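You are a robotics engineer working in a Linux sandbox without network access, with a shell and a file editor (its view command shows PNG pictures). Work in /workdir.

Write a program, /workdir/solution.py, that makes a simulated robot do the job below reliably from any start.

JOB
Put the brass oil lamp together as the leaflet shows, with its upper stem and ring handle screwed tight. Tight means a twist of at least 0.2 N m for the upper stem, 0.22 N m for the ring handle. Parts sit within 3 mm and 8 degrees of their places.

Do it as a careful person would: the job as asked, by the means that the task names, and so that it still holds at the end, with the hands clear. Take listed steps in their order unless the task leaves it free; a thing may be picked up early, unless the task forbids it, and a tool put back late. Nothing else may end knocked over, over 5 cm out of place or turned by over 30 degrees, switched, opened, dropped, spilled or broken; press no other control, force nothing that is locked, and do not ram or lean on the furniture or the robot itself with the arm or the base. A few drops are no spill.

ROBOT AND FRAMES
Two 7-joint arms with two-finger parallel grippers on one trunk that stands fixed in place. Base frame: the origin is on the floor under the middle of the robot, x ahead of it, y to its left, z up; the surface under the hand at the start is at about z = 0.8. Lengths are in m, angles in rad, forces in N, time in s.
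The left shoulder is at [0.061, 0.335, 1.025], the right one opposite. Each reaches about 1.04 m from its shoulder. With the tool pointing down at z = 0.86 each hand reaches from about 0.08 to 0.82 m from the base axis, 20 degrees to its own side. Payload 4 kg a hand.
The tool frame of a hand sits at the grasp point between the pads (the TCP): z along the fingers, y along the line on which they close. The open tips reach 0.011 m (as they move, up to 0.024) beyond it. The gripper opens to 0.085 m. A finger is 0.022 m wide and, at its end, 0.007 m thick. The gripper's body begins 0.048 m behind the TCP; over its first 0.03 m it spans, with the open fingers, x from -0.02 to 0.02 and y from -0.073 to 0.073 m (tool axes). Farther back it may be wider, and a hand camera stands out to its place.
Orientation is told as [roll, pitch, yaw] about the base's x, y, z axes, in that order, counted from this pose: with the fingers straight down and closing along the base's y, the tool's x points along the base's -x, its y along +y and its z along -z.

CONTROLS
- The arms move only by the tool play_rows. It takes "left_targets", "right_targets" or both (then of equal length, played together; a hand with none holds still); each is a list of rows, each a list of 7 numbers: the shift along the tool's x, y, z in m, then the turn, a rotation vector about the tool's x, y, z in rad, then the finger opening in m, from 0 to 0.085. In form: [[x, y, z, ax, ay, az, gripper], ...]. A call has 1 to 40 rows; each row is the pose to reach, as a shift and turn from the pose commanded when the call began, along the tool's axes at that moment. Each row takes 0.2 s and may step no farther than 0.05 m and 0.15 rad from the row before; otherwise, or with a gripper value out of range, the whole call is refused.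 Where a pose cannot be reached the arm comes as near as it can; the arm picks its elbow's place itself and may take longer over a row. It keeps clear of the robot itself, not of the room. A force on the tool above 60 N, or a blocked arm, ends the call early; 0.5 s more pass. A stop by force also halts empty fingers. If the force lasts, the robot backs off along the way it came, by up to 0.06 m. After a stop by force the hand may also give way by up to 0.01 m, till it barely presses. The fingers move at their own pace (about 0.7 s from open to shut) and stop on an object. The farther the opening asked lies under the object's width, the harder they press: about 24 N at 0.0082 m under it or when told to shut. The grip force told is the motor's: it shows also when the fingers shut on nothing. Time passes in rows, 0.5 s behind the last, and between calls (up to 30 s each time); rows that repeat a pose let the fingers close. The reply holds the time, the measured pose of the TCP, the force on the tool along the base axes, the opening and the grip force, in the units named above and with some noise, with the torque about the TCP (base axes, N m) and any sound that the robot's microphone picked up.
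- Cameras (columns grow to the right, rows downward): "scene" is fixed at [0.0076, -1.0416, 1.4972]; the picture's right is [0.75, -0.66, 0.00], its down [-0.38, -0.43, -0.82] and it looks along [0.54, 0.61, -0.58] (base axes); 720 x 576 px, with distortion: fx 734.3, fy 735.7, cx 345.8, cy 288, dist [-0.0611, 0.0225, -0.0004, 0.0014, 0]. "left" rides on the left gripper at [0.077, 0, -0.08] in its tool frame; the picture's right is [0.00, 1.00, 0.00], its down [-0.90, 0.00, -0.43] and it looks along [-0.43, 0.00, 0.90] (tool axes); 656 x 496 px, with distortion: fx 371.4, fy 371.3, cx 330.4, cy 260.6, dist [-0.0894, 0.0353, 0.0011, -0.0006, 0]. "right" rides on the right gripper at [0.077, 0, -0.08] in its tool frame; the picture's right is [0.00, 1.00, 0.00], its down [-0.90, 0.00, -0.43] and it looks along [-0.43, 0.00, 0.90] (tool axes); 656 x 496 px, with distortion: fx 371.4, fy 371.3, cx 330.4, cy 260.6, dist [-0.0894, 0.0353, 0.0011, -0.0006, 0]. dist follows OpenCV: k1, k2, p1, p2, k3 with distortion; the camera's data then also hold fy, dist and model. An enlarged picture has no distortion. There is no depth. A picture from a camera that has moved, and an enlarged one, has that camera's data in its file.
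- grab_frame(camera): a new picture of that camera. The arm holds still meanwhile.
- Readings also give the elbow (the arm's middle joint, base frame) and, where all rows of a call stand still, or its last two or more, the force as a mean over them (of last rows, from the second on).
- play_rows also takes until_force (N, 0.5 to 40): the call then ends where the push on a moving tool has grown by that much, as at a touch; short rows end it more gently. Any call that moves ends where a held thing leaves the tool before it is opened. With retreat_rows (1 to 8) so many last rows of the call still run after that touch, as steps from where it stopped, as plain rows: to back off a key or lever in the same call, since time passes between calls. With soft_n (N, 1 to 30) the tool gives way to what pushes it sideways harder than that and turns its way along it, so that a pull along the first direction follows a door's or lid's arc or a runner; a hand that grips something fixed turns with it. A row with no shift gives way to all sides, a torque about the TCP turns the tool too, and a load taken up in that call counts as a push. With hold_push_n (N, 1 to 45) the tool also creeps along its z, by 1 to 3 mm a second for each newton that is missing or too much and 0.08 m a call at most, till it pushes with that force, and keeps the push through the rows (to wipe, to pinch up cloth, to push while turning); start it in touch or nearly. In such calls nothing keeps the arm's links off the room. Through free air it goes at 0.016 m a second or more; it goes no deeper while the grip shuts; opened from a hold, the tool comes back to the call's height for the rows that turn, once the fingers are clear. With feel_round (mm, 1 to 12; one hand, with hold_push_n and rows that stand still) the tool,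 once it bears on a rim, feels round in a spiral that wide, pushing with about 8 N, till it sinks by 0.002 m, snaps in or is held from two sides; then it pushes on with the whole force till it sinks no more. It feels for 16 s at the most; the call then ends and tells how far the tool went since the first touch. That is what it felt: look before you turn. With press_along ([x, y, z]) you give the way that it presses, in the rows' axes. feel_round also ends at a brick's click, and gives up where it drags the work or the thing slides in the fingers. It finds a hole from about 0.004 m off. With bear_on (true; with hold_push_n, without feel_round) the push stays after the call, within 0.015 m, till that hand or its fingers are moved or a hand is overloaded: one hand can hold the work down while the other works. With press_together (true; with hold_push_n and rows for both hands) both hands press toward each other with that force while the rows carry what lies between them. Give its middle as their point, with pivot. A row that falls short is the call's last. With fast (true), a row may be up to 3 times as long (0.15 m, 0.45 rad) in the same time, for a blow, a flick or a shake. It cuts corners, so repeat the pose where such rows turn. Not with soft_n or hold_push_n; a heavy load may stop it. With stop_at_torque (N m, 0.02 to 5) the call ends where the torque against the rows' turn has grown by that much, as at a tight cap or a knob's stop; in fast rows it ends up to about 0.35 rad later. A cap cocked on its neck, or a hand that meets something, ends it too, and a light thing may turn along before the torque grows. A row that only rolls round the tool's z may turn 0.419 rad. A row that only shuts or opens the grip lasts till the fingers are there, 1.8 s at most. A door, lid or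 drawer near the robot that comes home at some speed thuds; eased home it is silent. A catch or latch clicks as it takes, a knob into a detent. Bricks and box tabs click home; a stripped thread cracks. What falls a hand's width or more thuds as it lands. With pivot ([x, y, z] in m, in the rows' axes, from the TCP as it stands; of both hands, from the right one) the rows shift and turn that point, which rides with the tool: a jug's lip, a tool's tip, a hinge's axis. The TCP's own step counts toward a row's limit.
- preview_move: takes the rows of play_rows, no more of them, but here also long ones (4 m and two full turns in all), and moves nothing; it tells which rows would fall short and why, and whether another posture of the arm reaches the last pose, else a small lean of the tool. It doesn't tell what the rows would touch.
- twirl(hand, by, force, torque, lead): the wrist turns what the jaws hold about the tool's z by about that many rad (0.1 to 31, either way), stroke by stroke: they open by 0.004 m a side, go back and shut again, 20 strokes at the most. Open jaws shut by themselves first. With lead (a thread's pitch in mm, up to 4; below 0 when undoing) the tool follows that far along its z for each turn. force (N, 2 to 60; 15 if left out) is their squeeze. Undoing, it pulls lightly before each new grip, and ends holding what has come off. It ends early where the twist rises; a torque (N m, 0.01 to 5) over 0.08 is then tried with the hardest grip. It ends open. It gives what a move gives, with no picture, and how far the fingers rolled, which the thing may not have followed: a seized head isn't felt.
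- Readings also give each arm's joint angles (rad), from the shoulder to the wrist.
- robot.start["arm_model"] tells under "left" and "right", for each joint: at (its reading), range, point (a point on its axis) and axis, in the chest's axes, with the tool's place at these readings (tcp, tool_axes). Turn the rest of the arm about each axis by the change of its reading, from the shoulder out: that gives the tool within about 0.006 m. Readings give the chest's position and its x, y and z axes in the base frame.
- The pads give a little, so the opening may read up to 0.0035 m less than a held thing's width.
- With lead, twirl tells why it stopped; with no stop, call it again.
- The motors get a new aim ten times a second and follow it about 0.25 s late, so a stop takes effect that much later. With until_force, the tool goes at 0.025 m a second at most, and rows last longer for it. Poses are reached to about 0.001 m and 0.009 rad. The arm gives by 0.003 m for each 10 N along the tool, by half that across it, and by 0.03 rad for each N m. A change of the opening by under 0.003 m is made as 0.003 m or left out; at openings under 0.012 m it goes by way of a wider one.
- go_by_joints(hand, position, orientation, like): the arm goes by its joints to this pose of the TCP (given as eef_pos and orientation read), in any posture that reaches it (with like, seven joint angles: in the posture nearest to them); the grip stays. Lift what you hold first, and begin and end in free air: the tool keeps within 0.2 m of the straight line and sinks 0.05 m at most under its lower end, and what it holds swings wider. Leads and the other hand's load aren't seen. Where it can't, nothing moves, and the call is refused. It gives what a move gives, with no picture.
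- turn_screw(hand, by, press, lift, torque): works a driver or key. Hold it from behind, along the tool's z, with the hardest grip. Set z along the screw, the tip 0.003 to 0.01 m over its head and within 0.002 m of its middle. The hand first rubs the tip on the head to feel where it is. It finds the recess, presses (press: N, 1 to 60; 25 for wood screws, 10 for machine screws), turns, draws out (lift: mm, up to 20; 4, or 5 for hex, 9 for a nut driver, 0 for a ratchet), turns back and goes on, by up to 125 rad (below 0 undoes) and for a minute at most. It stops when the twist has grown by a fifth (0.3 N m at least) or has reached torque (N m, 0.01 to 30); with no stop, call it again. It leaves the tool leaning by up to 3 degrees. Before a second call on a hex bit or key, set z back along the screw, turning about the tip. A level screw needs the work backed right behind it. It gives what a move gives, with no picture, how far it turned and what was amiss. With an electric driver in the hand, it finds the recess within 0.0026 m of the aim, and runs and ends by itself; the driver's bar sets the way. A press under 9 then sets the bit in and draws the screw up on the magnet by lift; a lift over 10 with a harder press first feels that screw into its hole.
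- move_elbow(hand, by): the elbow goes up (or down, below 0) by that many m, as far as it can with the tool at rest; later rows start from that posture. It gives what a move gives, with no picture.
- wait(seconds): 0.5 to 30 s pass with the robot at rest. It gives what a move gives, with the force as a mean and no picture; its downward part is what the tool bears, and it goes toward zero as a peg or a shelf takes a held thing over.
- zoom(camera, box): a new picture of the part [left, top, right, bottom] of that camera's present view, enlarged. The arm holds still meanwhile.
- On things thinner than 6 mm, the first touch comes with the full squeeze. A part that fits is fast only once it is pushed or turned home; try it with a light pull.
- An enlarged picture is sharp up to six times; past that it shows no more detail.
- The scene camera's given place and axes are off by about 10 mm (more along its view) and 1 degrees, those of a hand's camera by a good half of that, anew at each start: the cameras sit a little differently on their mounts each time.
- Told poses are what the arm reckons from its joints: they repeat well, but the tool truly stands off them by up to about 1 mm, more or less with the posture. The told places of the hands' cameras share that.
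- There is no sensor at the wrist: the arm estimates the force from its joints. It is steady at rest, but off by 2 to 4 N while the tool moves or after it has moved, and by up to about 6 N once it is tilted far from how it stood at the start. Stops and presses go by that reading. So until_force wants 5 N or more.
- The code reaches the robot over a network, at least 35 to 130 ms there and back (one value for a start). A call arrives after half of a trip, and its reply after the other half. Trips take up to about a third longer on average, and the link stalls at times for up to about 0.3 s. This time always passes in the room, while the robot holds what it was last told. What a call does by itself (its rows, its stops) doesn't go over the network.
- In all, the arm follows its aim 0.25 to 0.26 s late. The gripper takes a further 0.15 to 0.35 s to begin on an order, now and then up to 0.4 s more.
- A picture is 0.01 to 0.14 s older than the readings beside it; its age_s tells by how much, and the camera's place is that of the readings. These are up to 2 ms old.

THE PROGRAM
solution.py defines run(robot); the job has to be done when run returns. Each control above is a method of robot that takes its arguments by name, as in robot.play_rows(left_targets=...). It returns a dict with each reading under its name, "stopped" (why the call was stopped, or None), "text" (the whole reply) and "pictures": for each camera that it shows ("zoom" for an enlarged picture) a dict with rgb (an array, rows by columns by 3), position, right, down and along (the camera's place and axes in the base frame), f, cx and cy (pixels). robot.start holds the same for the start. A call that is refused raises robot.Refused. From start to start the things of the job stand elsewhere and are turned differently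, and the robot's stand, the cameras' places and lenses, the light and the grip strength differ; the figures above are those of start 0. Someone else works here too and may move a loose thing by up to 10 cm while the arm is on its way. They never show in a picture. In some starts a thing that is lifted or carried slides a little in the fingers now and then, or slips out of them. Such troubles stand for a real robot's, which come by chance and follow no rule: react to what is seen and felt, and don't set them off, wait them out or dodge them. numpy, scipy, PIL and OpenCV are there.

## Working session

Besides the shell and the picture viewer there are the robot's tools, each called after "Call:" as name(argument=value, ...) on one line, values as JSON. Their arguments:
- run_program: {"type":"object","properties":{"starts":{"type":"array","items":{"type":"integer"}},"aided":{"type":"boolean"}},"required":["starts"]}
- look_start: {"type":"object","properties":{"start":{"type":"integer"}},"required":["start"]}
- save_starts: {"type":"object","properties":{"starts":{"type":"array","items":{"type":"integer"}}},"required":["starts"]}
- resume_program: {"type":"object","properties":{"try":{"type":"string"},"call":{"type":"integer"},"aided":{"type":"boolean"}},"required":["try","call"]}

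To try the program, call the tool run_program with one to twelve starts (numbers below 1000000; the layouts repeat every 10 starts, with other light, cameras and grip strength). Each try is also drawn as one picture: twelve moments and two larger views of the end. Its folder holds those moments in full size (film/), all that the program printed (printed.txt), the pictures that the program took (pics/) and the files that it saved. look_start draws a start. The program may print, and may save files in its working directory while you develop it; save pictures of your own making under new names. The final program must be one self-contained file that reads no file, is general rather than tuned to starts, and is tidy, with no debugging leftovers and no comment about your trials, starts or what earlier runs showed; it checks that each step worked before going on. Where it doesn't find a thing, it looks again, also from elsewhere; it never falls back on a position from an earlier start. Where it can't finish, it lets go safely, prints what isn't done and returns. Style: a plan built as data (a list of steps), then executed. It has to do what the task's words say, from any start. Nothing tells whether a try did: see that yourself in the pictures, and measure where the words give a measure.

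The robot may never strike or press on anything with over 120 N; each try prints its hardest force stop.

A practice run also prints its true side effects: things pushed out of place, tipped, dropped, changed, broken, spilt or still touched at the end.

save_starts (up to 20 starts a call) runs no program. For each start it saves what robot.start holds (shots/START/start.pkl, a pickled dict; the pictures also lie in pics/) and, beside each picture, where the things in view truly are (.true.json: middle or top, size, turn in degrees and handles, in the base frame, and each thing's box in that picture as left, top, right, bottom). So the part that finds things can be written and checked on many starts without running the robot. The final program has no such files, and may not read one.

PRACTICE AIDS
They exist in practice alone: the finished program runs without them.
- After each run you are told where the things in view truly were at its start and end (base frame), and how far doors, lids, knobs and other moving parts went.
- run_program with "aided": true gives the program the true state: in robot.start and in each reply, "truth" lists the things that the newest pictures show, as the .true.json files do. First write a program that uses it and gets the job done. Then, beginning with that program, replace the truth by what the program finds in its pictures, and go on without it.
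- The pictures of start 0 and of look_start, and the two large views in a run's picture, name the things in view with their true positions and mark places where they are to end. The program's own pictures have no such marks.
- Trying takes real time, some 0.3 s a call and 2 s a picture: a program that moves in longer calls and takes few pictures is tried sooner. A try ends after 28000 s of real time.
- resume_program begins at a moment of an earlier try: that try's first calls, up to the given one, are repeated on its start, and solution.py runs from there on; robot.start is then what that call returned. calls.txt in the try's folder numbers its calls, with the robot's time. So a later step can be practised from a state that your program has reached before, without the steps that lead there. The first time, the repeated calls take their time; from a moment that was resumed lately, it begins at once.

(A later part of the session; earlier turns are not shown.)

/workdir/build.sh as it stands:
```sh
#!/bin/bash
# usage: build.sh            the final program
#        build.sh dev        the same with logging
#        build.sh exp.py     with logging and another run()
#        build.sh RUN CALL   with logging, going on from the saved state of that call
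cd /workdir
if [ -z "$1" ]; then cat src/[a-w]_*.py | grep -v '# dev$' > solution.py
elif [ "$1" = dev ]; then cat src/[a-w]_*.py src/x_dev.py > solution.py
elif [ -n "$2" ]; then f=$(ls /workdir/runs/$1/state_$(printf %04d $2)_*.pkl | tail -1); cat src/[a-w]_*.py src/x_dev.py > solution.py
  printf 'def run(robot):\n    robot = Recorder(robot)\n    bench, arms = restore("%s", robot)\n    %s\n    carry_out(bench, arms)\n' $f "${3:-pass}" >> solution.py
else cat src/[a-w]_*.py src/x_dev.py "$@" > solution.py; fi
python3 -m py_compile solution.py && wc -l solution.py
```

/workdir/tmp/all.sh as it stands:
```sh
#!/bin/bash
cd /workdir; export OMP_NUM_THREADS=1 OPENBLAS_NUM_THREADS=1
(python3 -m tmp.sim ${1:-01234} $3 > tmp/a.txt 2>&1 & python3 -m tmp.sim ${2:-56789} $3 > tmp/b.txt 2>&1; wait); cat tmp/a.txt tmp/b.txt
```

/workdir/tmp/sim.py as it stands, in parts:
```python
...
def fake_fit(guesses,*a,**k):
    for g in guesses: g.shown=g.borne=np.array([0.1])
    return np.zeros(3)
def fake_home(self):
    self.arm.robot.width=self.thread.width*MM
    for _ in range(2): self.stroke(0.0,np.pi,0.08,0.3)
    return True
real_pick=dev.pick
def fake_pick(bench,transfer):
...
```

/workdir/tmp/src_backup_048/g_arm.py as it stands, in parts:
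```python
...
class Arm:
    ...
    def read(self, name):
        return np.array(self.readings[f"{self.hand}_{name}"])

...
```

```bash
cd /workdir && python3 - <<'EOF'
s=open('tmp/sim.py').read()
s=s.replace("    return np.zeros(3)\ndef fake_home","    return np.zeros((3,3))\ndef fake_home")
s=s.replace("    return True\nreal_pick","    self.thing.wound=4.0\n    return True\nreal_pick")
open('tmp/sim.py','w').write(s)
EOF
cat tmp/fake.py; time tmp/all.sh 01234 56789 s 2>&1 | grep -v "plan " | cut -c1-200
```

```text
"""kinematic stand-in for the robot: moves are exact, pictures blank"""
from dev import *
class FakeRobot:
    class Refused(Exception): pass
    def __init__(self,arms):
        self.arms=arms;self.n=0;self.pics=0;self.trace=[]
        for a in arms.values(): a.robot=self
    def put(self,a,q,gap=None):
        T=a.chain.forward(q[None])[0][0];h=a.hand;self.n+=1;self.trace.append((h,q))
        r={h+'_joint angles':q,h+'_eef_pos':T[:3,3],h+'_orientation':Rotation.from_matrix(T[:3,:3]@TOOL_DOWN).as_euler('xyz'),'stopped':None,'text':''}
        if gap is not None: r[h+'_finger_gap']=gap
        return r
    def play_rows(self,**k):
        h='left' if 'left_targets' in k else 'right';a=self.arms[h];R=np.array(k[h+'_targets'])
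        T=a.chain.forward(a.q[None])[0][0]@pose(rot(R[:,3:6]),R[:,:3]);p=a.chain.follow(a.q,T)
        if p is None: print('FAKE falls short');p=[a.q]
        return self.put(a,p[-1],R[-1,6])
    def go_by_joints(self,hand,position,orientation,like): return self.put(self.arms[hand],np.array(like))
    def zoom(self,camera,box):
        a=self.arms[camera];C=a.told@CAMERA;self.pics+=1
        return {'pictures':{'zoom':dict(f=1000,cx=328,cy=248,rgb=np.zeros((496,656,3),np.uint8),right=C[:3,0],down=C[:3,1],along=C[:3,2],position=C[:3,3])}}
0 ok cpu 76 calls 383 plans 17 setbacks 0
   spot [523.9196 -90.     800.4596] [649.7395 -60.1612 801.9035] (0.01 0.45)
   screw left 0.68 [ 0.5677  0.9152 -0.7052  0.5496  0.5527  1.7769 -0.1357] brace 1.01
   screw right 0.21 [ 0.2127  0.5724 -0.4961  1.153   0.2619  1.4765 -0.1413] brace 1.09
   steady (1.09 [-0. -1. -0.] 1.00 0.04)
   slots right [0.0538 0.0376 0.1075 0.3194 0.0376 0.0538 0.3194 0.1075] (154.00 -116.00 -26.00 64.00)
   screw left 2.90 [ 0.6488  0.7402 -0.3622  0.6888  0.245   1.7408 -0.6177] brace 0.62
   screw right 0.44 [ 0.2633  0.568  -0.4772  0.877   0.2535  1.7435 -0.8918] brace 0.64
   steady (0.64 [-0.4234 -0.8682 -0.2588] -0.97 0.03)
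1 ok cpu 56 calls 372 plans 18 setbacks 0
   spot [572.7314 -35.     800.2321] [700.264  -10.2335 799.8527] (0.00 0.50)
   screw left 0.50 [ 0.46    0.9267 -0.6987  0.5221  0.5547  1.7877 -0.0098] brace 1.13
   screw right 0.24 [ 0.3719  0.7523 -0.4004  0.8055  0.27    1.6227  0.3903] brace 1.09
   steady (1.09 [-0.1677 -0.9513 -0.2588] -0.97 0.04)
   slots right [0.0251 0.0259 0.1003 0.802  0.0259 0.0251 0.802  0.1003] (154.00 -116.00 -26.00 64.00)
   screw left 2.77 [ 0.687   0.8828 -0.0014  0.3673  0.0011  1.8914 -1.4734] brace 0.56
   screw right 1.24 [ 0.3215  0.6232 -0.4023  0.9149  0.2311  1.6402  0.1479] brace 0.70
   steady (0.70 [-0.4234 -0.8682 -0.2588] -0.97 0.03)
2 ok cpu 59 calls 412 plans 20 setbacks 0
   spot [593.2971  10.     800.2218] [711.6516 -26.688  800.1017] (0.00 0.50)
   screw left 0.37 [ 0.4381  0.8536 -0.3648  0.5953  0.2754  1.7206 -0.3805] brace 0.94
   screw right 0.50 [ 0.4847  0.8977 -0.3518  0.5005  0.2783  1.7666 -0.1302] brace 1.15
   steady (1.11 [ 0.2588  0.9659 -0.    ] 1.00 0.04)
   slots right [0.0139 0.012  0.8791    inf 0.012  0.0139    inf 0.8791] (139.00 -131.00 -41.00 49.00)
   screw left 1.97 [ 0.3871  0.7126 -0.3693  0.7444  0.2408  1.7147  0.1482] brace 0.70
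   steady (0.83 [ 0.6561  0.7547 -0.    ] 1.00 0.03)
3 ok cpu 68 calls 380 plans 19 setbacks 0
   spot [559.5588 -40.     800.5126] [674.4671 -20.2191 799.9293] (-0.00 0.45)
   screw left 0.47 [ 0.4559  0.901  -0.714   0.5864  0.5502  1.7614 -0.0489] brace 1.06
   screw right 0.20 [ 0.3537  0.7114 -0.4178  0.8861  0.2682  1.5876  0.1122] brace 1.11
   steady (1.11 [-0.1677 -0.9513 -0.2588] -0.97 0.04)
   slots right [0.0276 0.027  0.1029 0.7465 0.027  0.0276 0.7465 0.1029] (154.00 -116.00 -26.00 64.00)
   screw left 2.18 [ 0.4309  0.7723 -0.7177  0.7228  0.4863  1.7616 -0.6284] brace 0.49
   screw right 0.77 [ 0.423   0.7466 -0.3828  0.5274  0.2708  1.8935 -0.8841] brace 0.68
   steady (0.68 [-0.4234 -0.8682 -0.2588] -0.97 0.03)
4 ok cpu 58 calls 353 plans 16 setbacks 0
   spot [631.9612 -90.     800.0099] [699.6629 -64.4657 799.471 ] (0.00 0.50)
   screw right 0.36 [ 0.2928  0.8486 -0.3665  0.6077  0.275   1.7141  0.0229] brace 1.09
   steady (1.09 [ 0.2588 -0.9659 -0.    ] 1.00 0.04)
   slots right [0.0161 0.0181 0.1726 0.9372 0.0181 0.0161 0.9372 0.1726] (139.00 -131.00 -41.00 49.00)
   screw right 1.79 [ 0.2326  0.8078 -0.3534  0.5563  0.2598  1.8017  1.1496] brace 0.69
   steady (0.69 [ 0.7092 -0.6165 -0.342 ] 0.94 0.05)
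5 ok cpu 88 calls 363 plans 16 setbacks 0
   spot [558.4855  95.     799.9494] [644.0024  80.5196 801.277 ] (-0.01 0.45)
   screw left 0.18 [ 0.2249  0.6412 -0.4533  1.0253  0.2652  1.5269 -0.3476] brace 0.91
   screw right 1.59 [ 0.5644  0.81   -0.3617  0.8331  0.2596  1.5335 -0.0437] brace 1.11
   steady (1.08 [ 0.  1. -0.] 1.00 0.04)
   slots right [0.0266 0.0234 1.2851    inf 0.0234 0.0266    inf 1.2851] (154.00 -116.00 -26.00 64.00)
   screw left 0.51 [ 0.2834  0.6517 -0.4269  0.72    0.2611  1.8066 -1.6157] brace 0.53
   steady (0.59 [ 0.4384  0.8988 -0.    ] 1.00 0.03)
6 ok cpu 65 calls 372 plans 16 setbacks 0
   spot [608.198   70.     799.7258] [700.  40. 800.] (-0.00 0.50)
   screw left 0.27 [ 0.3154  0.7994 -0.3829  0.7109  0.2724  1.6653 -0.3013] brace 0.81
   steady (0.95 [ 0.2588  0.9659 -0.    ] 1.00 0.04)
   slots right [0.0276 0.158  0.2595 1.6794 0.158  0.0276 1.6794 0.2595] (169.00 -101.00 -11.00 79.00)
   screw left 1.46 [ 0.2462  0.7135 -0.3772  0.7462  0.246   1.7134  0.8071] brace 0.55
   steady (0.58 [ 0.1908  0.9816 -0.    ] 1.00 0.03)
7 ok cpu 67 calls 383 plans 19 setbacks 0
   spot [592.3928 -40.     800.2467] [650.1654 -17.3095 800.92  ] (-0.00 0.50)
   screw left 0.67 [ 0.5576  0.9833 -0.3297  0.3099  0.2854  1.8626 -0.1376] brace 0.93
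   screw right 0.35 [ 0.3722  0.799  -0.3828  0.7095  0.2724  1.6668 -0.0953] brace 1.15
   steady (1.15 [ 0.2588 -0.9659 -0.    ] 1.00 0.04)
   slots right [0.0157 0.0153 0.4128 1.4817 0.0153 0.0157 1.4817 0.4128] (139.00 -131.00 -41.00 49.00)
   screw right 1.64 [ 0.3634  0.8849 -0.3447  0.3913  0.2784  1.8833 -1.2844] brace 0.91
   steady (0.91 [ 0.5337 -0.4639 -0.7071] -0.71 0.05)
8 ok cpu 70 calls 369 plans 16 setbacks 0
   spot [606.8397 120.     800.0882] [689.9321  73.7618 800.2741] (-0.00 0.50)
   screw left 0.19 [ 0.2063  0.7345 -0.408   0.8425  0.2692  1.6059 -0.2456] brace 0.94
   steady (0.93 [ 0.2588  0.9659 -0.    ] 1.00 0.04)
   slots right [0.0646 0.5884 0.7138    inf 0.5884 0.0646    inf 0.7138] (169.00 -101.00 -11.00 79.00)
   screw left 0.62 [ 0.2794  0.7801 -0.3703  0.4601  0.2746  1.924   0.5954] brace 0.56
   steady (0.55 [ 0.1908  0.9816 -0.    ] 1.00 0.03)
9 ok cpu 62 calls 387 plans 19 setbacks 0
   spot [559.9022  70.     800.6238] [685.9669  32.9939 801.4297] (0.00 0.45)
   screw left 0.16 [ 0.2843  0.6725 -0.4363  0.9627  0.2665  1.5543 -0.3771] brace 0.89
   screw right 0.75 [ 0.5557  0.97   -0.6748  0.408   0.5636  1.8373 -0.0299] brace 1.04
   steady (1.01 [ 0.2588  0.9659 -0.    ] 1.00 0.04)
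   slots right [0.027  0.0342 0.2407 1.568  0.0342 0.027  1.568  0.2407] (169.00 -101.00 -11.00 79.00)
   screw left 0.49 [ 0.3473  0.6926 -0.4061  0.637   0.2651  1.8438 -0.3325] brace 0.42
   steady (0.58 [ 0.1908  0.9816 -0.    ] 1.00 0.03)
real	5m55.358s
user	11m7.880s
sys	0m1.065s
```

```bash
cd /workdir && ./build.sh dev && cp -r src tmp/src_backup_049 && python3 -m pyflakes solution.py 2>/dev/null | head; python3 -c "import ast;ast.parse(open('/workdir/solution.py').read())" && wc -l solution.py
```

```text
2804 solution.py
2804 solution.py
```

Call:
run_program(starts=[70,71,72,73,74,75,76,77,78,79])

```text
start 70: the program ran to its end; ended at 1295 s after 739 calls; force stops 0; side effects: none; picture: runs/049_start70/film.png
truly, at the start (base frame, m): lamp foot middle [0.65, -0.06, 0.886], turned -90.0 degrees; baluster middle [0.509, 0.169, 0.833], turned -5.0 degrees; drip pan middle [0.675, 0.24, 0.822], turned -90.0 degrees; brass bead middle [0.478, 0.046, 0.814], turned -65.0 degrees; oil font middle [0.66, 0.11, 0.834], turned -45.0 degrees; wick holder middle [0.52, 0.27, 0.822], turned -90.0 degrees; wick holder middle [0.52, 0.22, 0.822], turned -90.0 degrees; wick holder middle [0.57, 0.27, 0.822], turned -90.0 degrees; wick holder middle [0.57, 0.22, 0.822], turned -90.0 degrees; font lid middle [0.535, -0.095, 0.81], turned -62.0 degrees; shade bar middle [0.53, -0.261, 0.822], turned 30.0 degrees; fluted collar middle [0.646, -0.362, 0.82], turned 92.0 degrees; lamp shade middle [0.7, -0.22, 0.85], turned 0.0 degrees; lamp shade middle [0.7, -0.295, 0.85], turned 0.0 degrees; upper stem middle [0.708, -0.39, 0.826], turned 56.0 degrees; ring handle middle [0.565, -0.351, 0.822], turned -12.0 degrees
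truly, at the end (base frame, m): lamp foot middle [0.559, -0.089, 0.886], turned -75.0 degrees; baluster middle [0.559, -0.089, 0.847], turned 1.0 degrees; drip pan middle [0.559, -0.089, 0.874], turned 147.0 degrees; brass bead middle [0.559, -0.089, 0.891], turned 2.0 degrees; oil font middle [0.558, -0.09, 0.92], turned -45.0 degrees; wick holder middle [0.517, -0.131, 0.946], turned -135.0 degrees; wick holder middle [0.6, -0.131, 0.946], turned -44.0 degrees; wick holder middle [0.517, -0.049, 0.946], turned -105.0 degrees; wick holder middle [0.6, -0.049, 0.946], turned -106.0 degrees; font lid middle [0.558, -0.09, 0.95], turned -53.0 degrees; shade bar middle [0.559, -0.089, 1.008], turned -45.0 degrees; fluted collar middle [0.558, -0.089, 1.02], turned 85.0 degrees; lamp shade middle [0.599, -0.13, 1.039], turned -45.0 degrees; lamp shade middle [0.518, -0.048, 1.039], turned -45.0 degrees; upper stem middle [0.559, -0.089, 0.998], turned -94.0 degrees; ring handle middle [0.559, -0.089, 1.053], turned 168.0 degrees
The lamp is together.

start 71: the program ran to its end; ended at 1263 s after 740 calls; force stops 0; side effects: none; picture: runs/049_start71/film.png
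truly, at the start (base frame, m): lamp foot middle [0.7, -0.01, 0.886], turned -90.0 degrees; baluster middle [0.585, 0.2, 0.833], turned -90.0 degrees; drip pan middle [0.68, 0.355, 0.821], turned -96.0 degrees; brass bead middle [0.562, 0.123, 0.823], turned -165.0 degrees; oil font middle [0.71, 0.16, 0.834], turned -45.0 degrees; wick holder middle [0.57, 0.32, 0.822], turned -90.0 degrees; wick holder middle [0.57, 0.27, 0.822], turned -90.0 degrees; wick holder middle [0.556, 0.382, 0.808], turned 177.0 degrees; wick holder middle [0.62, 0.27, 0.822], turned -90.0 degrees; font lid middle [0.605, -0.134, 0.824], turned 150.0 degrees; shade bar middle [0.666, -0.206, 0.822], turned -93.0 degrees; fluted collar middle [0.659, -0.337, 0.82], turned -157.0 degrees; lamp shade middle [0.752, -0.181, 0.85], turned -3.0 degrees; lamp shade middle [0.748, -0.256, 0.85], turned -3.0 degrees; upper stem middle [0.567, -0.24, 0.826], turned 90.0 degrees; ring handle middle [0.711, -0.264, 0.822], turned -39.0 degrees
truly, at the end (base frame, m): lamp foot middle [0.573, -0.034, 0.886], turned -76.0 degrees; baluster middle [0.573, -0.034, 0.847], turned -73.0 degrees; drip pan middle [0.572, -0.034, 0.874], turned 140.0 degrees; brass bead middle [0.573, -0.035, 0.891], turned -97.0 degrees; oil font middle [0.573, -0.035, 0.92], turned -29.0 degrees; wick holder middle [0.623, -0.063, 0.946], turned -112.0 degrees; wick holder middle [0.545, -0.086, 0.946], turned -151.0 degrees; wick holder middle [0.601, 0.016, 0.946], turned 77.0 degrees; wick holder middle [0.522, -0.007, 0.946], turned -122.0 degrees; font lid middle [0.573, -0.035, 0.95], turned -82.0 degrees; shade bar middle [0.573, -0.034, 1.008], turned -29.0 degrees; fluted collar middle [0.573, -0.034, 1.02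], turned -65.0 degrees; lamp shade middle [0.524, -0.006, 1.039], turned -29.0 degrees; lamp shade middle [0.624, -0.062, 1.039], turned -29.0 degrees; upper stem middle [0.573, -0.034, 0.998], turned -93.0 degrees; ring handle middle [0.573, -0.034, 1.053], turned 34.0 degrees
The lamp is together.

start 72: the program ran to its end; ended at 1962 s after 1026 calls; force stops 0; side effects: none; picture: runs/049_start72/film.png
truly, at the start (base frame, m): lamp foot middle [0.712, -0.027, 0.886], turned -88.0 degrees; baluster middle [0.546, 0.218, 0.833], turned -37.0 degrees; drip pan middle [0.724, 0.28, 0.822], turned -91.0 degrees; brass bead middle [0.541, 0.101, 0.823], turned -112.0 degrees; oil font middle [0.708, 0.15, 0.834], turned -46.0 degrees; wick holder middle [0.547, 0.374, 0.808], turned -177.0 degrees; wick holder middle [0.569, 0.261, 0.822], turned -91.0 degrees; wick holder middle [0.619, 0.311, 0.822], turned -91.0 degrees; wick holder middle [0.619, 0.261, 0.822], turned -91.0 degrees; font lid middle [0.643, -0.223, 0.824], turned 75.0 degrees; shade bar middle [0.605, -0.043, 0.808], turned 65.0 degrees; fluted collar middle [0.705, -0.304, 0.82], turned -6.0 degrees; lamp shade middle [0.75, -0.17, 0.85], turned 0.0 degrees; lamp shade middle [0.75, -0.245, 0.85], turned 0.0 degrees; upper stem middle [0.836, -0.203, 0.812], turned -169.0 degrees; ring handle middle [0.692, -0.16, 0.822], turned -4.0 degrees
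truly, at the end (base frame, m): lamp foot middle [0.595, -0.039, 0.886], turned -64.0 degrees; baluster middle [0.596, -0.039, 0.847], turned -38.0 degrees; drip pan middle [0.595, -0.039, 0.874], turned -67.0 degrees; brass bead middle [0.595, -0.039, 0.891], turned -174.0 degrees; oil font middle [0.595, -0.039, 0.92], turned -89.0 degrees; wick holder middle [0.537, -0.04, 0.946], turned -59.0 degrees; wick holder middle [0.652, -0.037, 0.946], turned -127.0 degrees; wick holder middle [0.597, -0.096, 0.946], turned -96.0 degrees; wick holder middle [0.594, 0.019, 0.946], turned -123.0 degrees; font lid middle [0.595, -0.039, 0.95], turned 98.0 degrees; shade bar middle [0.595, -0.039, 1.008], turned 92.0 degrees; fluted collar middle [0.595, -0.039, 1.02], turned -24.0 degrees; lamp shade middle [0.593, 0.019, 1.039], turned -88.0 degrees; lamp shade middle [0.597, -0.097, 1.039], turned -88.0 degrees; upper stem middle [0.595, -0.039, 0.998], turned -52.0 degrees; ring handle middle [0.595, -0.039, 1.053], turned 98.0 degrees
Setback (mount the drip pan): the drip pan slipped out of the fingers
Setback (mount the oil font): the oil font is not where it was
Setback (mount the ring handle): the fingers missed the ring handle
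Setback (mount the lamp shade): the lamp shade has slid in the fingers
The lamp is together.

start 73: the program ran to its end; ended at 2269 s after 1197 calls; force stops 0; side effects: none; picture: runs/049_start73/film.png
truly, at the start (base frame, m): lamp foot middle [0.674, -0.021, 0.886], turned -91.0 degrees; baluster middle [0.516, 0.234, 0.833], turned -18.0 degrees; drip pan middle [0.669, 0.339, 0.822], turned 178.0 degrees; brass bead middle [0.535, 0.135, 0.823], turned -90.0 degrees; oil font middle [0.666, 0.174, 0.834], turned 91.0 degrees; wick holder middle [0.52, 0.32, 0.822], turned -90.0 degrees; wick holder middle [0.539, 0.081, 0.818], turned -64.0 degrees; wick holder middle [0.55, 0.359, 0.818], turned 25.0 degrees; wick holder middle [0.482, 0.176, 0.818], turned 76.0 degrees; font lid middle [0.525, -0.146, 0.824], turned -67.0 degrees; shade bar middle [0.615, -0.2, 0.822], turned -90.0 degrees; fluted collar middle [0.621, -0.394, 0.806], turned 36.0 degrees; lamp shade middle [0.7, -0.17, 0.85], turned 0.0 degrees; lamp shade middle [0.7, -0.245, 0.85], turned 0.0 degrees; upper stem middle [0.736, -0.348, 0.828], turned -33.0 degrees; ring handle middle [0.559, -0.344, 0.821], turned 13.0 degrees
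truly, at the end (base frame, m): lamp foot middle [0.524, 0.021, 0.886], turned -102.0 degrees; baluster middle [0.524, 0.021, 0.847], turned -39.0 degrees; drip pan middle [0.524, 0.021, 0.874], turned 112.0 degrees; brass bead middle [0.523, 0.022, 0.891], turned -104.0 degrees; oil font middle [0.523, 0.021, 0.92], turned 46.0 degrees; wick holder middle [0.482, 0.062, 0.946], turned -72.0 degrees; wick holder middle [0.565, -0.02, 0.946], turned -10.0 degrees; wick holder middle [0.483, -0.02, 0.946], turned 73.0 degrees; wick holder middle [0.563, 0.063, 0.946], turned -149.0 degrees; font lid middle [0.523, 0.022, 0.95], turned -40.0 degrees; shade bar middle [0.524, 0.022, 1.008], turned -44.0 degrees; fluted collar middle [0.524, 0.022, 1.02], turned 89.0 degrees; lamp shade middle [0.482, 0.062, 1.039], turned -44.0 degrees; lamp shade middle [0.565, -0.019, 1.039], turned -44.0 degrees; upper stem middle [0.524, 0.021, 0.998], turned -130.0 degrees; ring handle middle [0.524, 0.021, 1.053], turned 126.0 degrees
truly, parts that move: bread grater crank turns from 0 (shut) to 360 (open) degrees: 0 at the start, 0 to 0 on the way, 0 at the end
Setback (stand the lamp foot): the lamp foot slipped out of the fingers
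Setback (stand the lamp foot): not in its seat: lamp foot
Setback (mount the fluted collar): the fingers missed the fluted collar
Setback (mount the fluted collar): the fingers missed the fluted collar
Setback (mount the ring handle): the ring handle has slid in the fingers
Setback (mount the ring handle): not in its seat: wick holder
The lamp is together.

start 74: the program ran to its end; ended at 1356 s after 768 calls; force stops 0; side effects: none; picture: runs/049_start74/film.png
truly, at the start (base frame, m): lamp foot middle [0.699, -0.064, 0.886], turned -92.0 degrees; baluster middle [0.544, 0.227, 0.833], turned -55.0 degrees; drip pan middle [0.725, 0.24, 0.822], turned -90.0 degrees; brass bead middle [0.554, 0.136, 0.823], turned -3.0 degrees; oil font middle [0.71, 0.11, 0.834], turned -45.0 degrees; wick holder middle [0.57, 0.27, 0.822], turned -90.0 degrees; wick holder middle [0.564, 0.31, 0.818], turned -158.0 degrees; wick holder middle [0.62, 0.27, 0.822], turned -90.0 degrees; wick holder middle [0.62, 0.22, 0.822], turned -90.0 degrees; font lid middle [0.585, -0.205, 0.824], turned -90.0 degrees; shade bar middle [0.659, -0.288, 0.822], turned -178.0 degrees; fluted collar middle [0.578, -0.378, 0.82], turned -52.0 degrees; lamp shade middle [0.75, -0.22, 0.85], turned 0.0 degrees; lamp shade middle [0.75, -0.295, 0.85], turned 0.0 degrees; upper stem middle [0.785, -0.186, 0.826], turned -169.0 degrees; ring handle middle [0.639, -0.388, 0.822], turned -136.0 degrees
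truly, at the end (base frame, m): lamp foot middle [0.608, -0.089, 0.886], turned -75.0 degrees; baluster middle [0.608, -0.088, 0.847], turned -174.0 degrees; drip pan middle [0.608, -0.089, 0.874], turned 158.0 degrees; brass bead middle [0.608, -0.089, 0.891], turned 0.0 degrees; oil font middle [0.609, -0.089, 0.92], turned -32.0 degrees; wick holder middle [0.559, -0.058, 0.946], turned -120.0 degrees; wick holder middle [0.639, -0.039, 0.946], turned -121.0 degrees; wick holder middle [0.578, -0.138, 0.946], turned -93.0 degrees; wick holder middle [0.658, -0.12, 0.946], turned -114.0 degrees; font lid middle [0.609, -0.089, 0.95], turned 5.0 degrees; shade bar middle [0.609, -0.089, 1.008], turned 146.0 degrees; fluted collar middle [0.608, -0.089, 1.02], turned 37.0 degrees; lamp shade middle [0.656, -0.121, 1.039], turned -35.0 degrees; lamp shade middle [0.561, -0.056, 1.039], turned -35.0 degrees; upper stem middle [0.608, -0.089, 0.998], turned -163.0 degrees; ring handle middle [0.608, -0.089, 1.053], turned 66.0 degrees
Setback (mount the fluted collar): the fingers missed the fluted collar
The lamp is together.

start 75: the program ran to its end; ended at 1321 s after 732 calls; force stops 0; side effects: none; picture: runs/049_start75/film.png
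truly, at the start (base frame, m): lamp foot middle [0.645, 0.08, 0.886], turned -89.0 degrees; baluster middle [0.497, 0.307, 0.833], turned -112.0 degrees; drip pan middle [0.675, 0.39, 0.822], turned -90.0 degrees; brass bead middle [0.493, 0.247, 0.823], turned 118.0 degrees; oil font middle [0.66, 0.26, 0.834], turned -45.0 degrees; wick holder middle [0.52, 0.42, 0.822], turned -90.0 degrees; wick holder middle [0.52, 0.37, 0.822], turned -90.0 degrees; wick holder middle [0.503, 0.46, 0.818], turned -167.0 degrees; wick holder middle [0.57, 0.37, 0.822], turned -90.0 degrees; font lid middle [0.652, -0.049, 0.824], turned -100.0 degrees; shade bar middle [0.6, -0.169, 0.822], turned 81.0 degrees; fluted collar middle [0.562, -0.04, 0.82], turned -2.0 degrees; lamp shade middle [0.7, -0.07, 0.85], turned 0.0 degrees; lamp shade middle [0.7, -0.145, 0.85], turned 0.0 degrees; upper stem middle [0.501, -0.211, 0.826], turned -66.0 degrees; ring handle middle [0.545, -0.21, 0.842], turned -90.0 degrees
truly, at the end (base frame, m): lamp foot middle [0.559, 0.095, 0.886], turned -87.0 degrees; baluster middle [0.559, 0.095, 0.847], turned -115.0 degrees; drip pan middle [0.559, 0.095, 0.874], turned 149.0 degrees; brass bead middle [0.559, 0.096, 0.891], turned 141.0 degrees; oil font middle [0.559, 0.095, 0.92], turned -107.0 degrees; wick holder middle [0.503, 0.112, 0.946], turned -128.0 degrees; wick holder middle [0.541, 0.04, 0.946], turned -139.0 degrees; wick holder middle [0.576, 0.15, 0.946], turned 70.0 degrees; wick holder middle [0.614, 0.077, 0.946], turned -62.0 degrees; font lid middle [0.558, 0.095, 0.95], turned -84.0 degrees; shade bar middle [0.558, 0.095, 1.008], turned 162.0 degrees; fluted collar middle [0.558, 0.095, 1.02], turned 39.0 degrees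; lamp shade middle [0.613, 0.077, 1.039], turned -18.0 degrees; lamp shade middle [0.503, 0.114, 1.039], turned -18.0 degrees; upper stem middle [0.559, 0.095, 0.998], turned -172.0 degrees; ring handle middle [0.559, 0.095, 1.053], turned -114.0 degrees
The lamp is together.

start 76: the program ran to its end; ended at 1371 s after 765 calls; force stops 0; side effects: none; picture: runs/049_start76/film.png
truly, at the start (base frame, m): lamp foot middle [0.7, 0.04, 0.886], turned -90.0 degrees; baluster middle [0.585, 0.25, 0.833], turned -90.0 degrees; drip pan middle [0.725, 0.34, 0.822], turned -90.0 degrees; brass bead middle [0.558, 0.171, 0.823], turned -17.0 degrees; oil font middle [0.71, 0.21, 0.834], turned -45.0 degrees; wick holder middle [0.566, 0.43, 0.808], turned -1.0 degrees; wick holder middle [0.531, 0.264, 0.818], turned 39.0 degrees; wick holder middle [0.532, 0.325, 0.818], turned -82.0 degrees; wick holder middle [0.62, 0.32, 0.822], turned -90.0 degrees; font lid middle [0.585, -0.041, 0.818], turned 131.0 degrees; shade bar middle [0.703, -0.145, 0.822], turned 102.0 degrees; fluted collar middle [0.615, -0.123, 0.82], turned -20.0 degrees; lamp shade middle [0.75, -0.12, 0.85], turned 0.0 degrees; lamp shade middle [0.75, -0.195, 0.85], turned 0.0 degrees; upper stem middle [0.774, -0.291, 0.826], turned 78.0 degrees; ring handle middle [0.694, -0.277, 0.822], turned -94.0 degrees
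truly, at the end (base frame, m): lamp foot middle [0.609, 0.069, 0.886], turned -107.0 degrees; baluster middle [0.609, 0.069, 0.847], turned -82.0 degrees; drip pan middle [0.608, 0.069, 0.874], turned 161.0 degrees; brass bead middle [0.609, 0.07, 0.891], turned 18.0 degrees; oil font middle [0.608, 0.069, 0.92], turned -17.0 degrees; wick holder middle [0.625, 0.124, 0.946], turned -138.0 degrees; wick holder middle [0.592, 0.014, 0.946], turned -26.0 degrees; wick holder middle [0.664, 0.053, 0.946], turned -116.0 degrees; wick holder middle [0.552, 0.086, 0.946], turned -108.0 degrees; font lid middle [0.609, 0.069, 0.95], turned 137.0 degrees; shade bar middle [0.608, 0.07, 1.008], turned 162.0 degrees; fluted collar middle [0.608, 0.069, 1.02], turned 39.0 degrees; lamp shade middle [0.664, 0.051, 1.039], turned -18.0 degrees; lamp shade middle [0.553, 0.088, 1.039], turned -18.0 degrees; upper stem middle [0.609, 0.069, 0.998], turned -161.0 degrees; ring handle middle [0.609, 0.069, 1.053], turned 146.0 degrees
The lamp is together.

start 77: the program ran to its end; ended at 1186 s after 631 calls; force stops 0; side effects: none; picture: runs/049_start77/film.png
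truly, at the start (base frame, m): lamp foot middle [0.65, -0.017, 0.886], turned -88.0 degrees; baluster middle [0.566, 0.268, 0.833], turned -139.0 degrees; drip pan middle [0.728, 0.341, 0.822], turned -26.0 degrees; brass bead middle [0.542, 0.172, 0.823], turned -68.0 degrees; oil font middle [0.71, 0.16, 0.834], turned -45.0 degrees; wick holder middle [0.57, 0.32, 0.822], turned -90.0 degrees; wick holder middle [0.532, 0.354, 0.818], turned 102.0 degrees; wick holder middle [0.62, 0.32, 0.822], turned -90.0 degrees; wick holder middle [0.58, 0.082, 0.818], turned -76.0 degrees; font lid middle [0.688, -0.202, 0.824], turned -107.0 degrees; shade bar middle [0.678, -0.295, 0.822], turned -172.0 degrees; fluted collar middle [0.724, -0.123, 0.82], turned 168.0 degrees; lamp shade middle [0.756, -0.169, 0.85], turned 0.0 degrees; lamp shade middle [0.757, -0.244, 0.85], turned 0.0 degrees; upper stem middle [0.786, -0.379, 0.812], turned -79.0 degrees; ring handle middle [0.603, -0.367, 0.817], turned 57.0 degrees
truly, at the end (base frame, m): lamp foot middle [0.592, 0.023, 0.886], turned -82.0 degrees; baluster middle [0.592, 0.023, 0.847], turned 60.0 degrees; drip pan middle [0.592, 0.023, 0.874], turned -127.0 degrees; brass bead middle [0.592, 0.022, 0.891], turned -60.0 degrees; oil font middle [0.592, 0.022, 0.92], turned -31.0 degrees; wick holder middle [0.542, 0.052, 0.946], turned -114.0 degrees; wick holder middle [0.621, 0.073, 0.946], turned 94.0 degrees; wick holder middle [0.641, -0.007, 0.946], turned -92.0 degrees; wick holder middle [0.562, -0.028, 0.946], turned 35.0 degrees; font lid middle [0.592, 0.022, 0.95], turned -82.0 degrees; shade bar middle [0.678, -0.295, 0.822], turned -172.0 degrees; fluted collar middle [0.724, -0.123, 0.82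], turned 168.0 degrees; lamp shade middle [0.756, -0.169, 0.85], turned 0.0 degrees; lamp shade middle [0.757, -0.244, 0.85], turned 0.0 degrees; ring handle middle [0.603, -0.367, 0.817], turned 57.0 degrees; oil lamp lower board middle [0.665, 0.22, 0.807], turned -90.0 degrees
Setback (stand the lamp foot): the right arm fell short
Setback (stand the lamp foot): the lamp foot slipped out of the fingers
Setback (stand the lamp foot): the lamp foot slipped out of the fingers
Setback (mount the wick holder): the wick holder is not where it was
Setback (mount the upper stem): there is no way to bring the upper stem to its place
Setback (mount the upper stem): there is no way to bring the upper stem to its place
Setback (mount the upper stem): there is no way to bring the upper stem to its place
Setback (mount the upper stem): there is no way to bring the upper stem to its place
Setback (mount the upper stem): there is no way to bring the upper stem to its place
Setback (mount the upper stem): there is no way to bring the upper stem to its place
Setback (mount the upper stem): there is no way to bring the upper stem to its place
Gave up: there is no way to bring the upper stem to its place. Not done: mount the upper stem; screw the upper stem; mount the shade bar; mount the fluted collar; mount the ring handle; screw the ring handle; mount the lamp shade; mount the lamp shade; finish.

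start 78: the program ran to its end; ended at 1431 s after 828 calls; force stops 0; side effects: none; picture: runs/049_start78/film.png
truly, at the start (base frame, m): lamp foot middle [0.69, 0.073, 0.886], turned -91.0 degrees; baluster middle [0.584, 0.309, 0.833], turned 70.0 degrees; drip pan middle [0.717, 0.381, 0.822], turned -94.0 degrees; brass bead middle [0.532, 0.236, 0.823], turned -162.0 degrees; oil font middle [0.698, 0.228, 0.834], turned -3.0 degrees; wick holder middle [0.565, 0.421, 0.822], turned -94.0 degrees; wick holder middle [0.561, 0.371, 0.822], turned -94.0 degrees; wick holder middle [0.615, 0.418, 0.822], turned -94.0 degrees; wick holder middle [0.611, 0.368, 0.822], turned -94.0 degrees; font lid middle [0.609, -0.136, 0.824], turned 97.0 degrees; shade bar middle [0.58, -0.029, 0.822], turned 84.0 degrees; fluted collar middle [0.604, -0.269, 0.811], turned 127.0 degrees; lamp shade middle [0.75, -0.07, 0.85], turned 0.0 degrees; lamp shade middle [0.75, -0.145, 0.85], turned 0.0 degrees; upper stem middle [0.784, -0.226, 0.828], turned -33.0 degrees; ring handle middle [0.665, -0.228, 0.822], turned -77.0 degrees
truly, at the end (base frame, m): lamp foot middle [0.607, 0.119, 0.886], turned -108.0 degrees; baluster middle [0.608, 0.119, 0.847], turned 66.0 degrees; drip pan middle [0.607, 0.119, 0.874], turned 157.0 degrees; brass bead middle [0.607, 0.119, 0.891], turned -132.0 degrees; oil font middle [0.607, 0.118, 0.92], turned -15.0 degrees; wick holder middle [0.591, 0.063, 0.946], turned -102.0 degrees; wick holder middle [0.662, 0.103, 0.946], turned -95.0 degrees; wick holder middle [0.622, 0.175, 0.946], turned -175.0 degrees; wick holder middle [0.551, 0.134, 0.946], turned -109.0 degrees; font lid middle [0.607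, 0.119, 0.95], turned 136.0 degrees; shade bar middle [0.607, 0.118, 1.008], turned 164.0 degrees; fluted collar middle [0.607, 0.119, 1.02], turned -111.0 degrees; lamp shade middle [0.553, 0.134, 1.039], turned -16.0 degrees; lamp shade middle [0.663, 0.102, 1.039], turned -16.0 degrees; upper stem middle [0.607, 0.119, 0.998], turned 33.0 degrees; ring handle middle [0.607, 0.119, 1.053], turned 76.0 degrees
Setback (mount the upper stem): the upper stem slipped out of the fingers
Setback (mount the shade bar): the shade bar has slid in the fingers
Setback (mount the lamp shade): the lamp shade is not where it was
The lamp is together.

start 79: the program ran to its end; ended at 1505 s after 818 calls; force stops 0; side effects: none; picture: runs/049_start79/film.png
truly, at the start (base frame, m): lamp foot middle [0.686, 0.033, 0.886], turned -84.0 degrees; baluster middle [0.509, 0.254, 0.833], turned 113.0 degrees; drip pan middle [0.675, 0.34, 0.822], turned -90.0 degrees; brass bead middle [0.524, 0.19, 0.823], turned 115.0 degrees; oil font middle [0.66, 0.21, 0.834], turned -45.0 degrees; wick holder middle [0.482, 0.348, 0.818], turned -110.0 degrees; wick holder middle [0.52, 0.32, 0.822], turned -90.0 degrees; wick holder middle [0.57, 0.37, 0.822], turned -90.0 degrees; wick holder middle [0.57, 0.32, 0.822], turned -90.0 degrees; font lid middle [0.53, -0.075, 0.824], turned 36.0 degrees; shade bar middle [0.655, -0.146, 0.822], turned -94.0 degrees; fluted collar middle [0.588, -0.322, 0.81], turned 85.0 degrees; lamp shade middle [0.7, -0.12, 0.85], turned 0.0 degrees; lamp shade middle [0.7, -0.195, 0.85], turned 0.0 degrees; upper stem middle [0.776, -0.191, 0.812], turned -7.0 degrees; ring handle middle [0.646, -0.248, 0.822], turned 175.0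 degrees
truly, at the end (base frame, m): lamp foot middle [0.56, 0.069, 0.886], turned -75.0 degrees; baluster middle [0.56, 0.069, 0.847], turned 97.0 degrees; drip pan middle [0.56, 0.069, 0.874], turned 130.0 degrees; brass bead middle [0.559, 0.07, 0.891], turned 145.0 degrees; oil font middle [0.56, 0.069, 0.92], turned -29.0 degrees; wick holder middle [0.587, 0.12, 0.946], turned -157.0 degrees; wick holder middle [0.531, 0.018, 0.946], turned -174.0 degrees; wick holder middle [0.509, 0.098, 0.946], turned -88.0 degrees; wick holder middle [0.61, 0.042, 0.946], turned -92.0 degrees; font lid middle [0.56, 0.069, 0.95], turned 53.0 degrees; shade bar middle [0.561, 0.069, 1.008], turned -29.0 degrees; fluted collar middle [0.561, 0.069, 1.02], turned -92.0 degrees; lamp shade middle [0.611, 0.041, 1.039], turned -30.0 degrees; lamp shade middle [0.51, 0.098, 1.039], turned -29.0 degrees; upper stem middle [0.56, 0.069, 0.998], turned 6.0 degrees; ring handle middle [0.56, 0.069, 1.053], turned 159.0 degrees
Setback (stand the lamp foot): the lamp foot is not where it was
The lamp is together.
```

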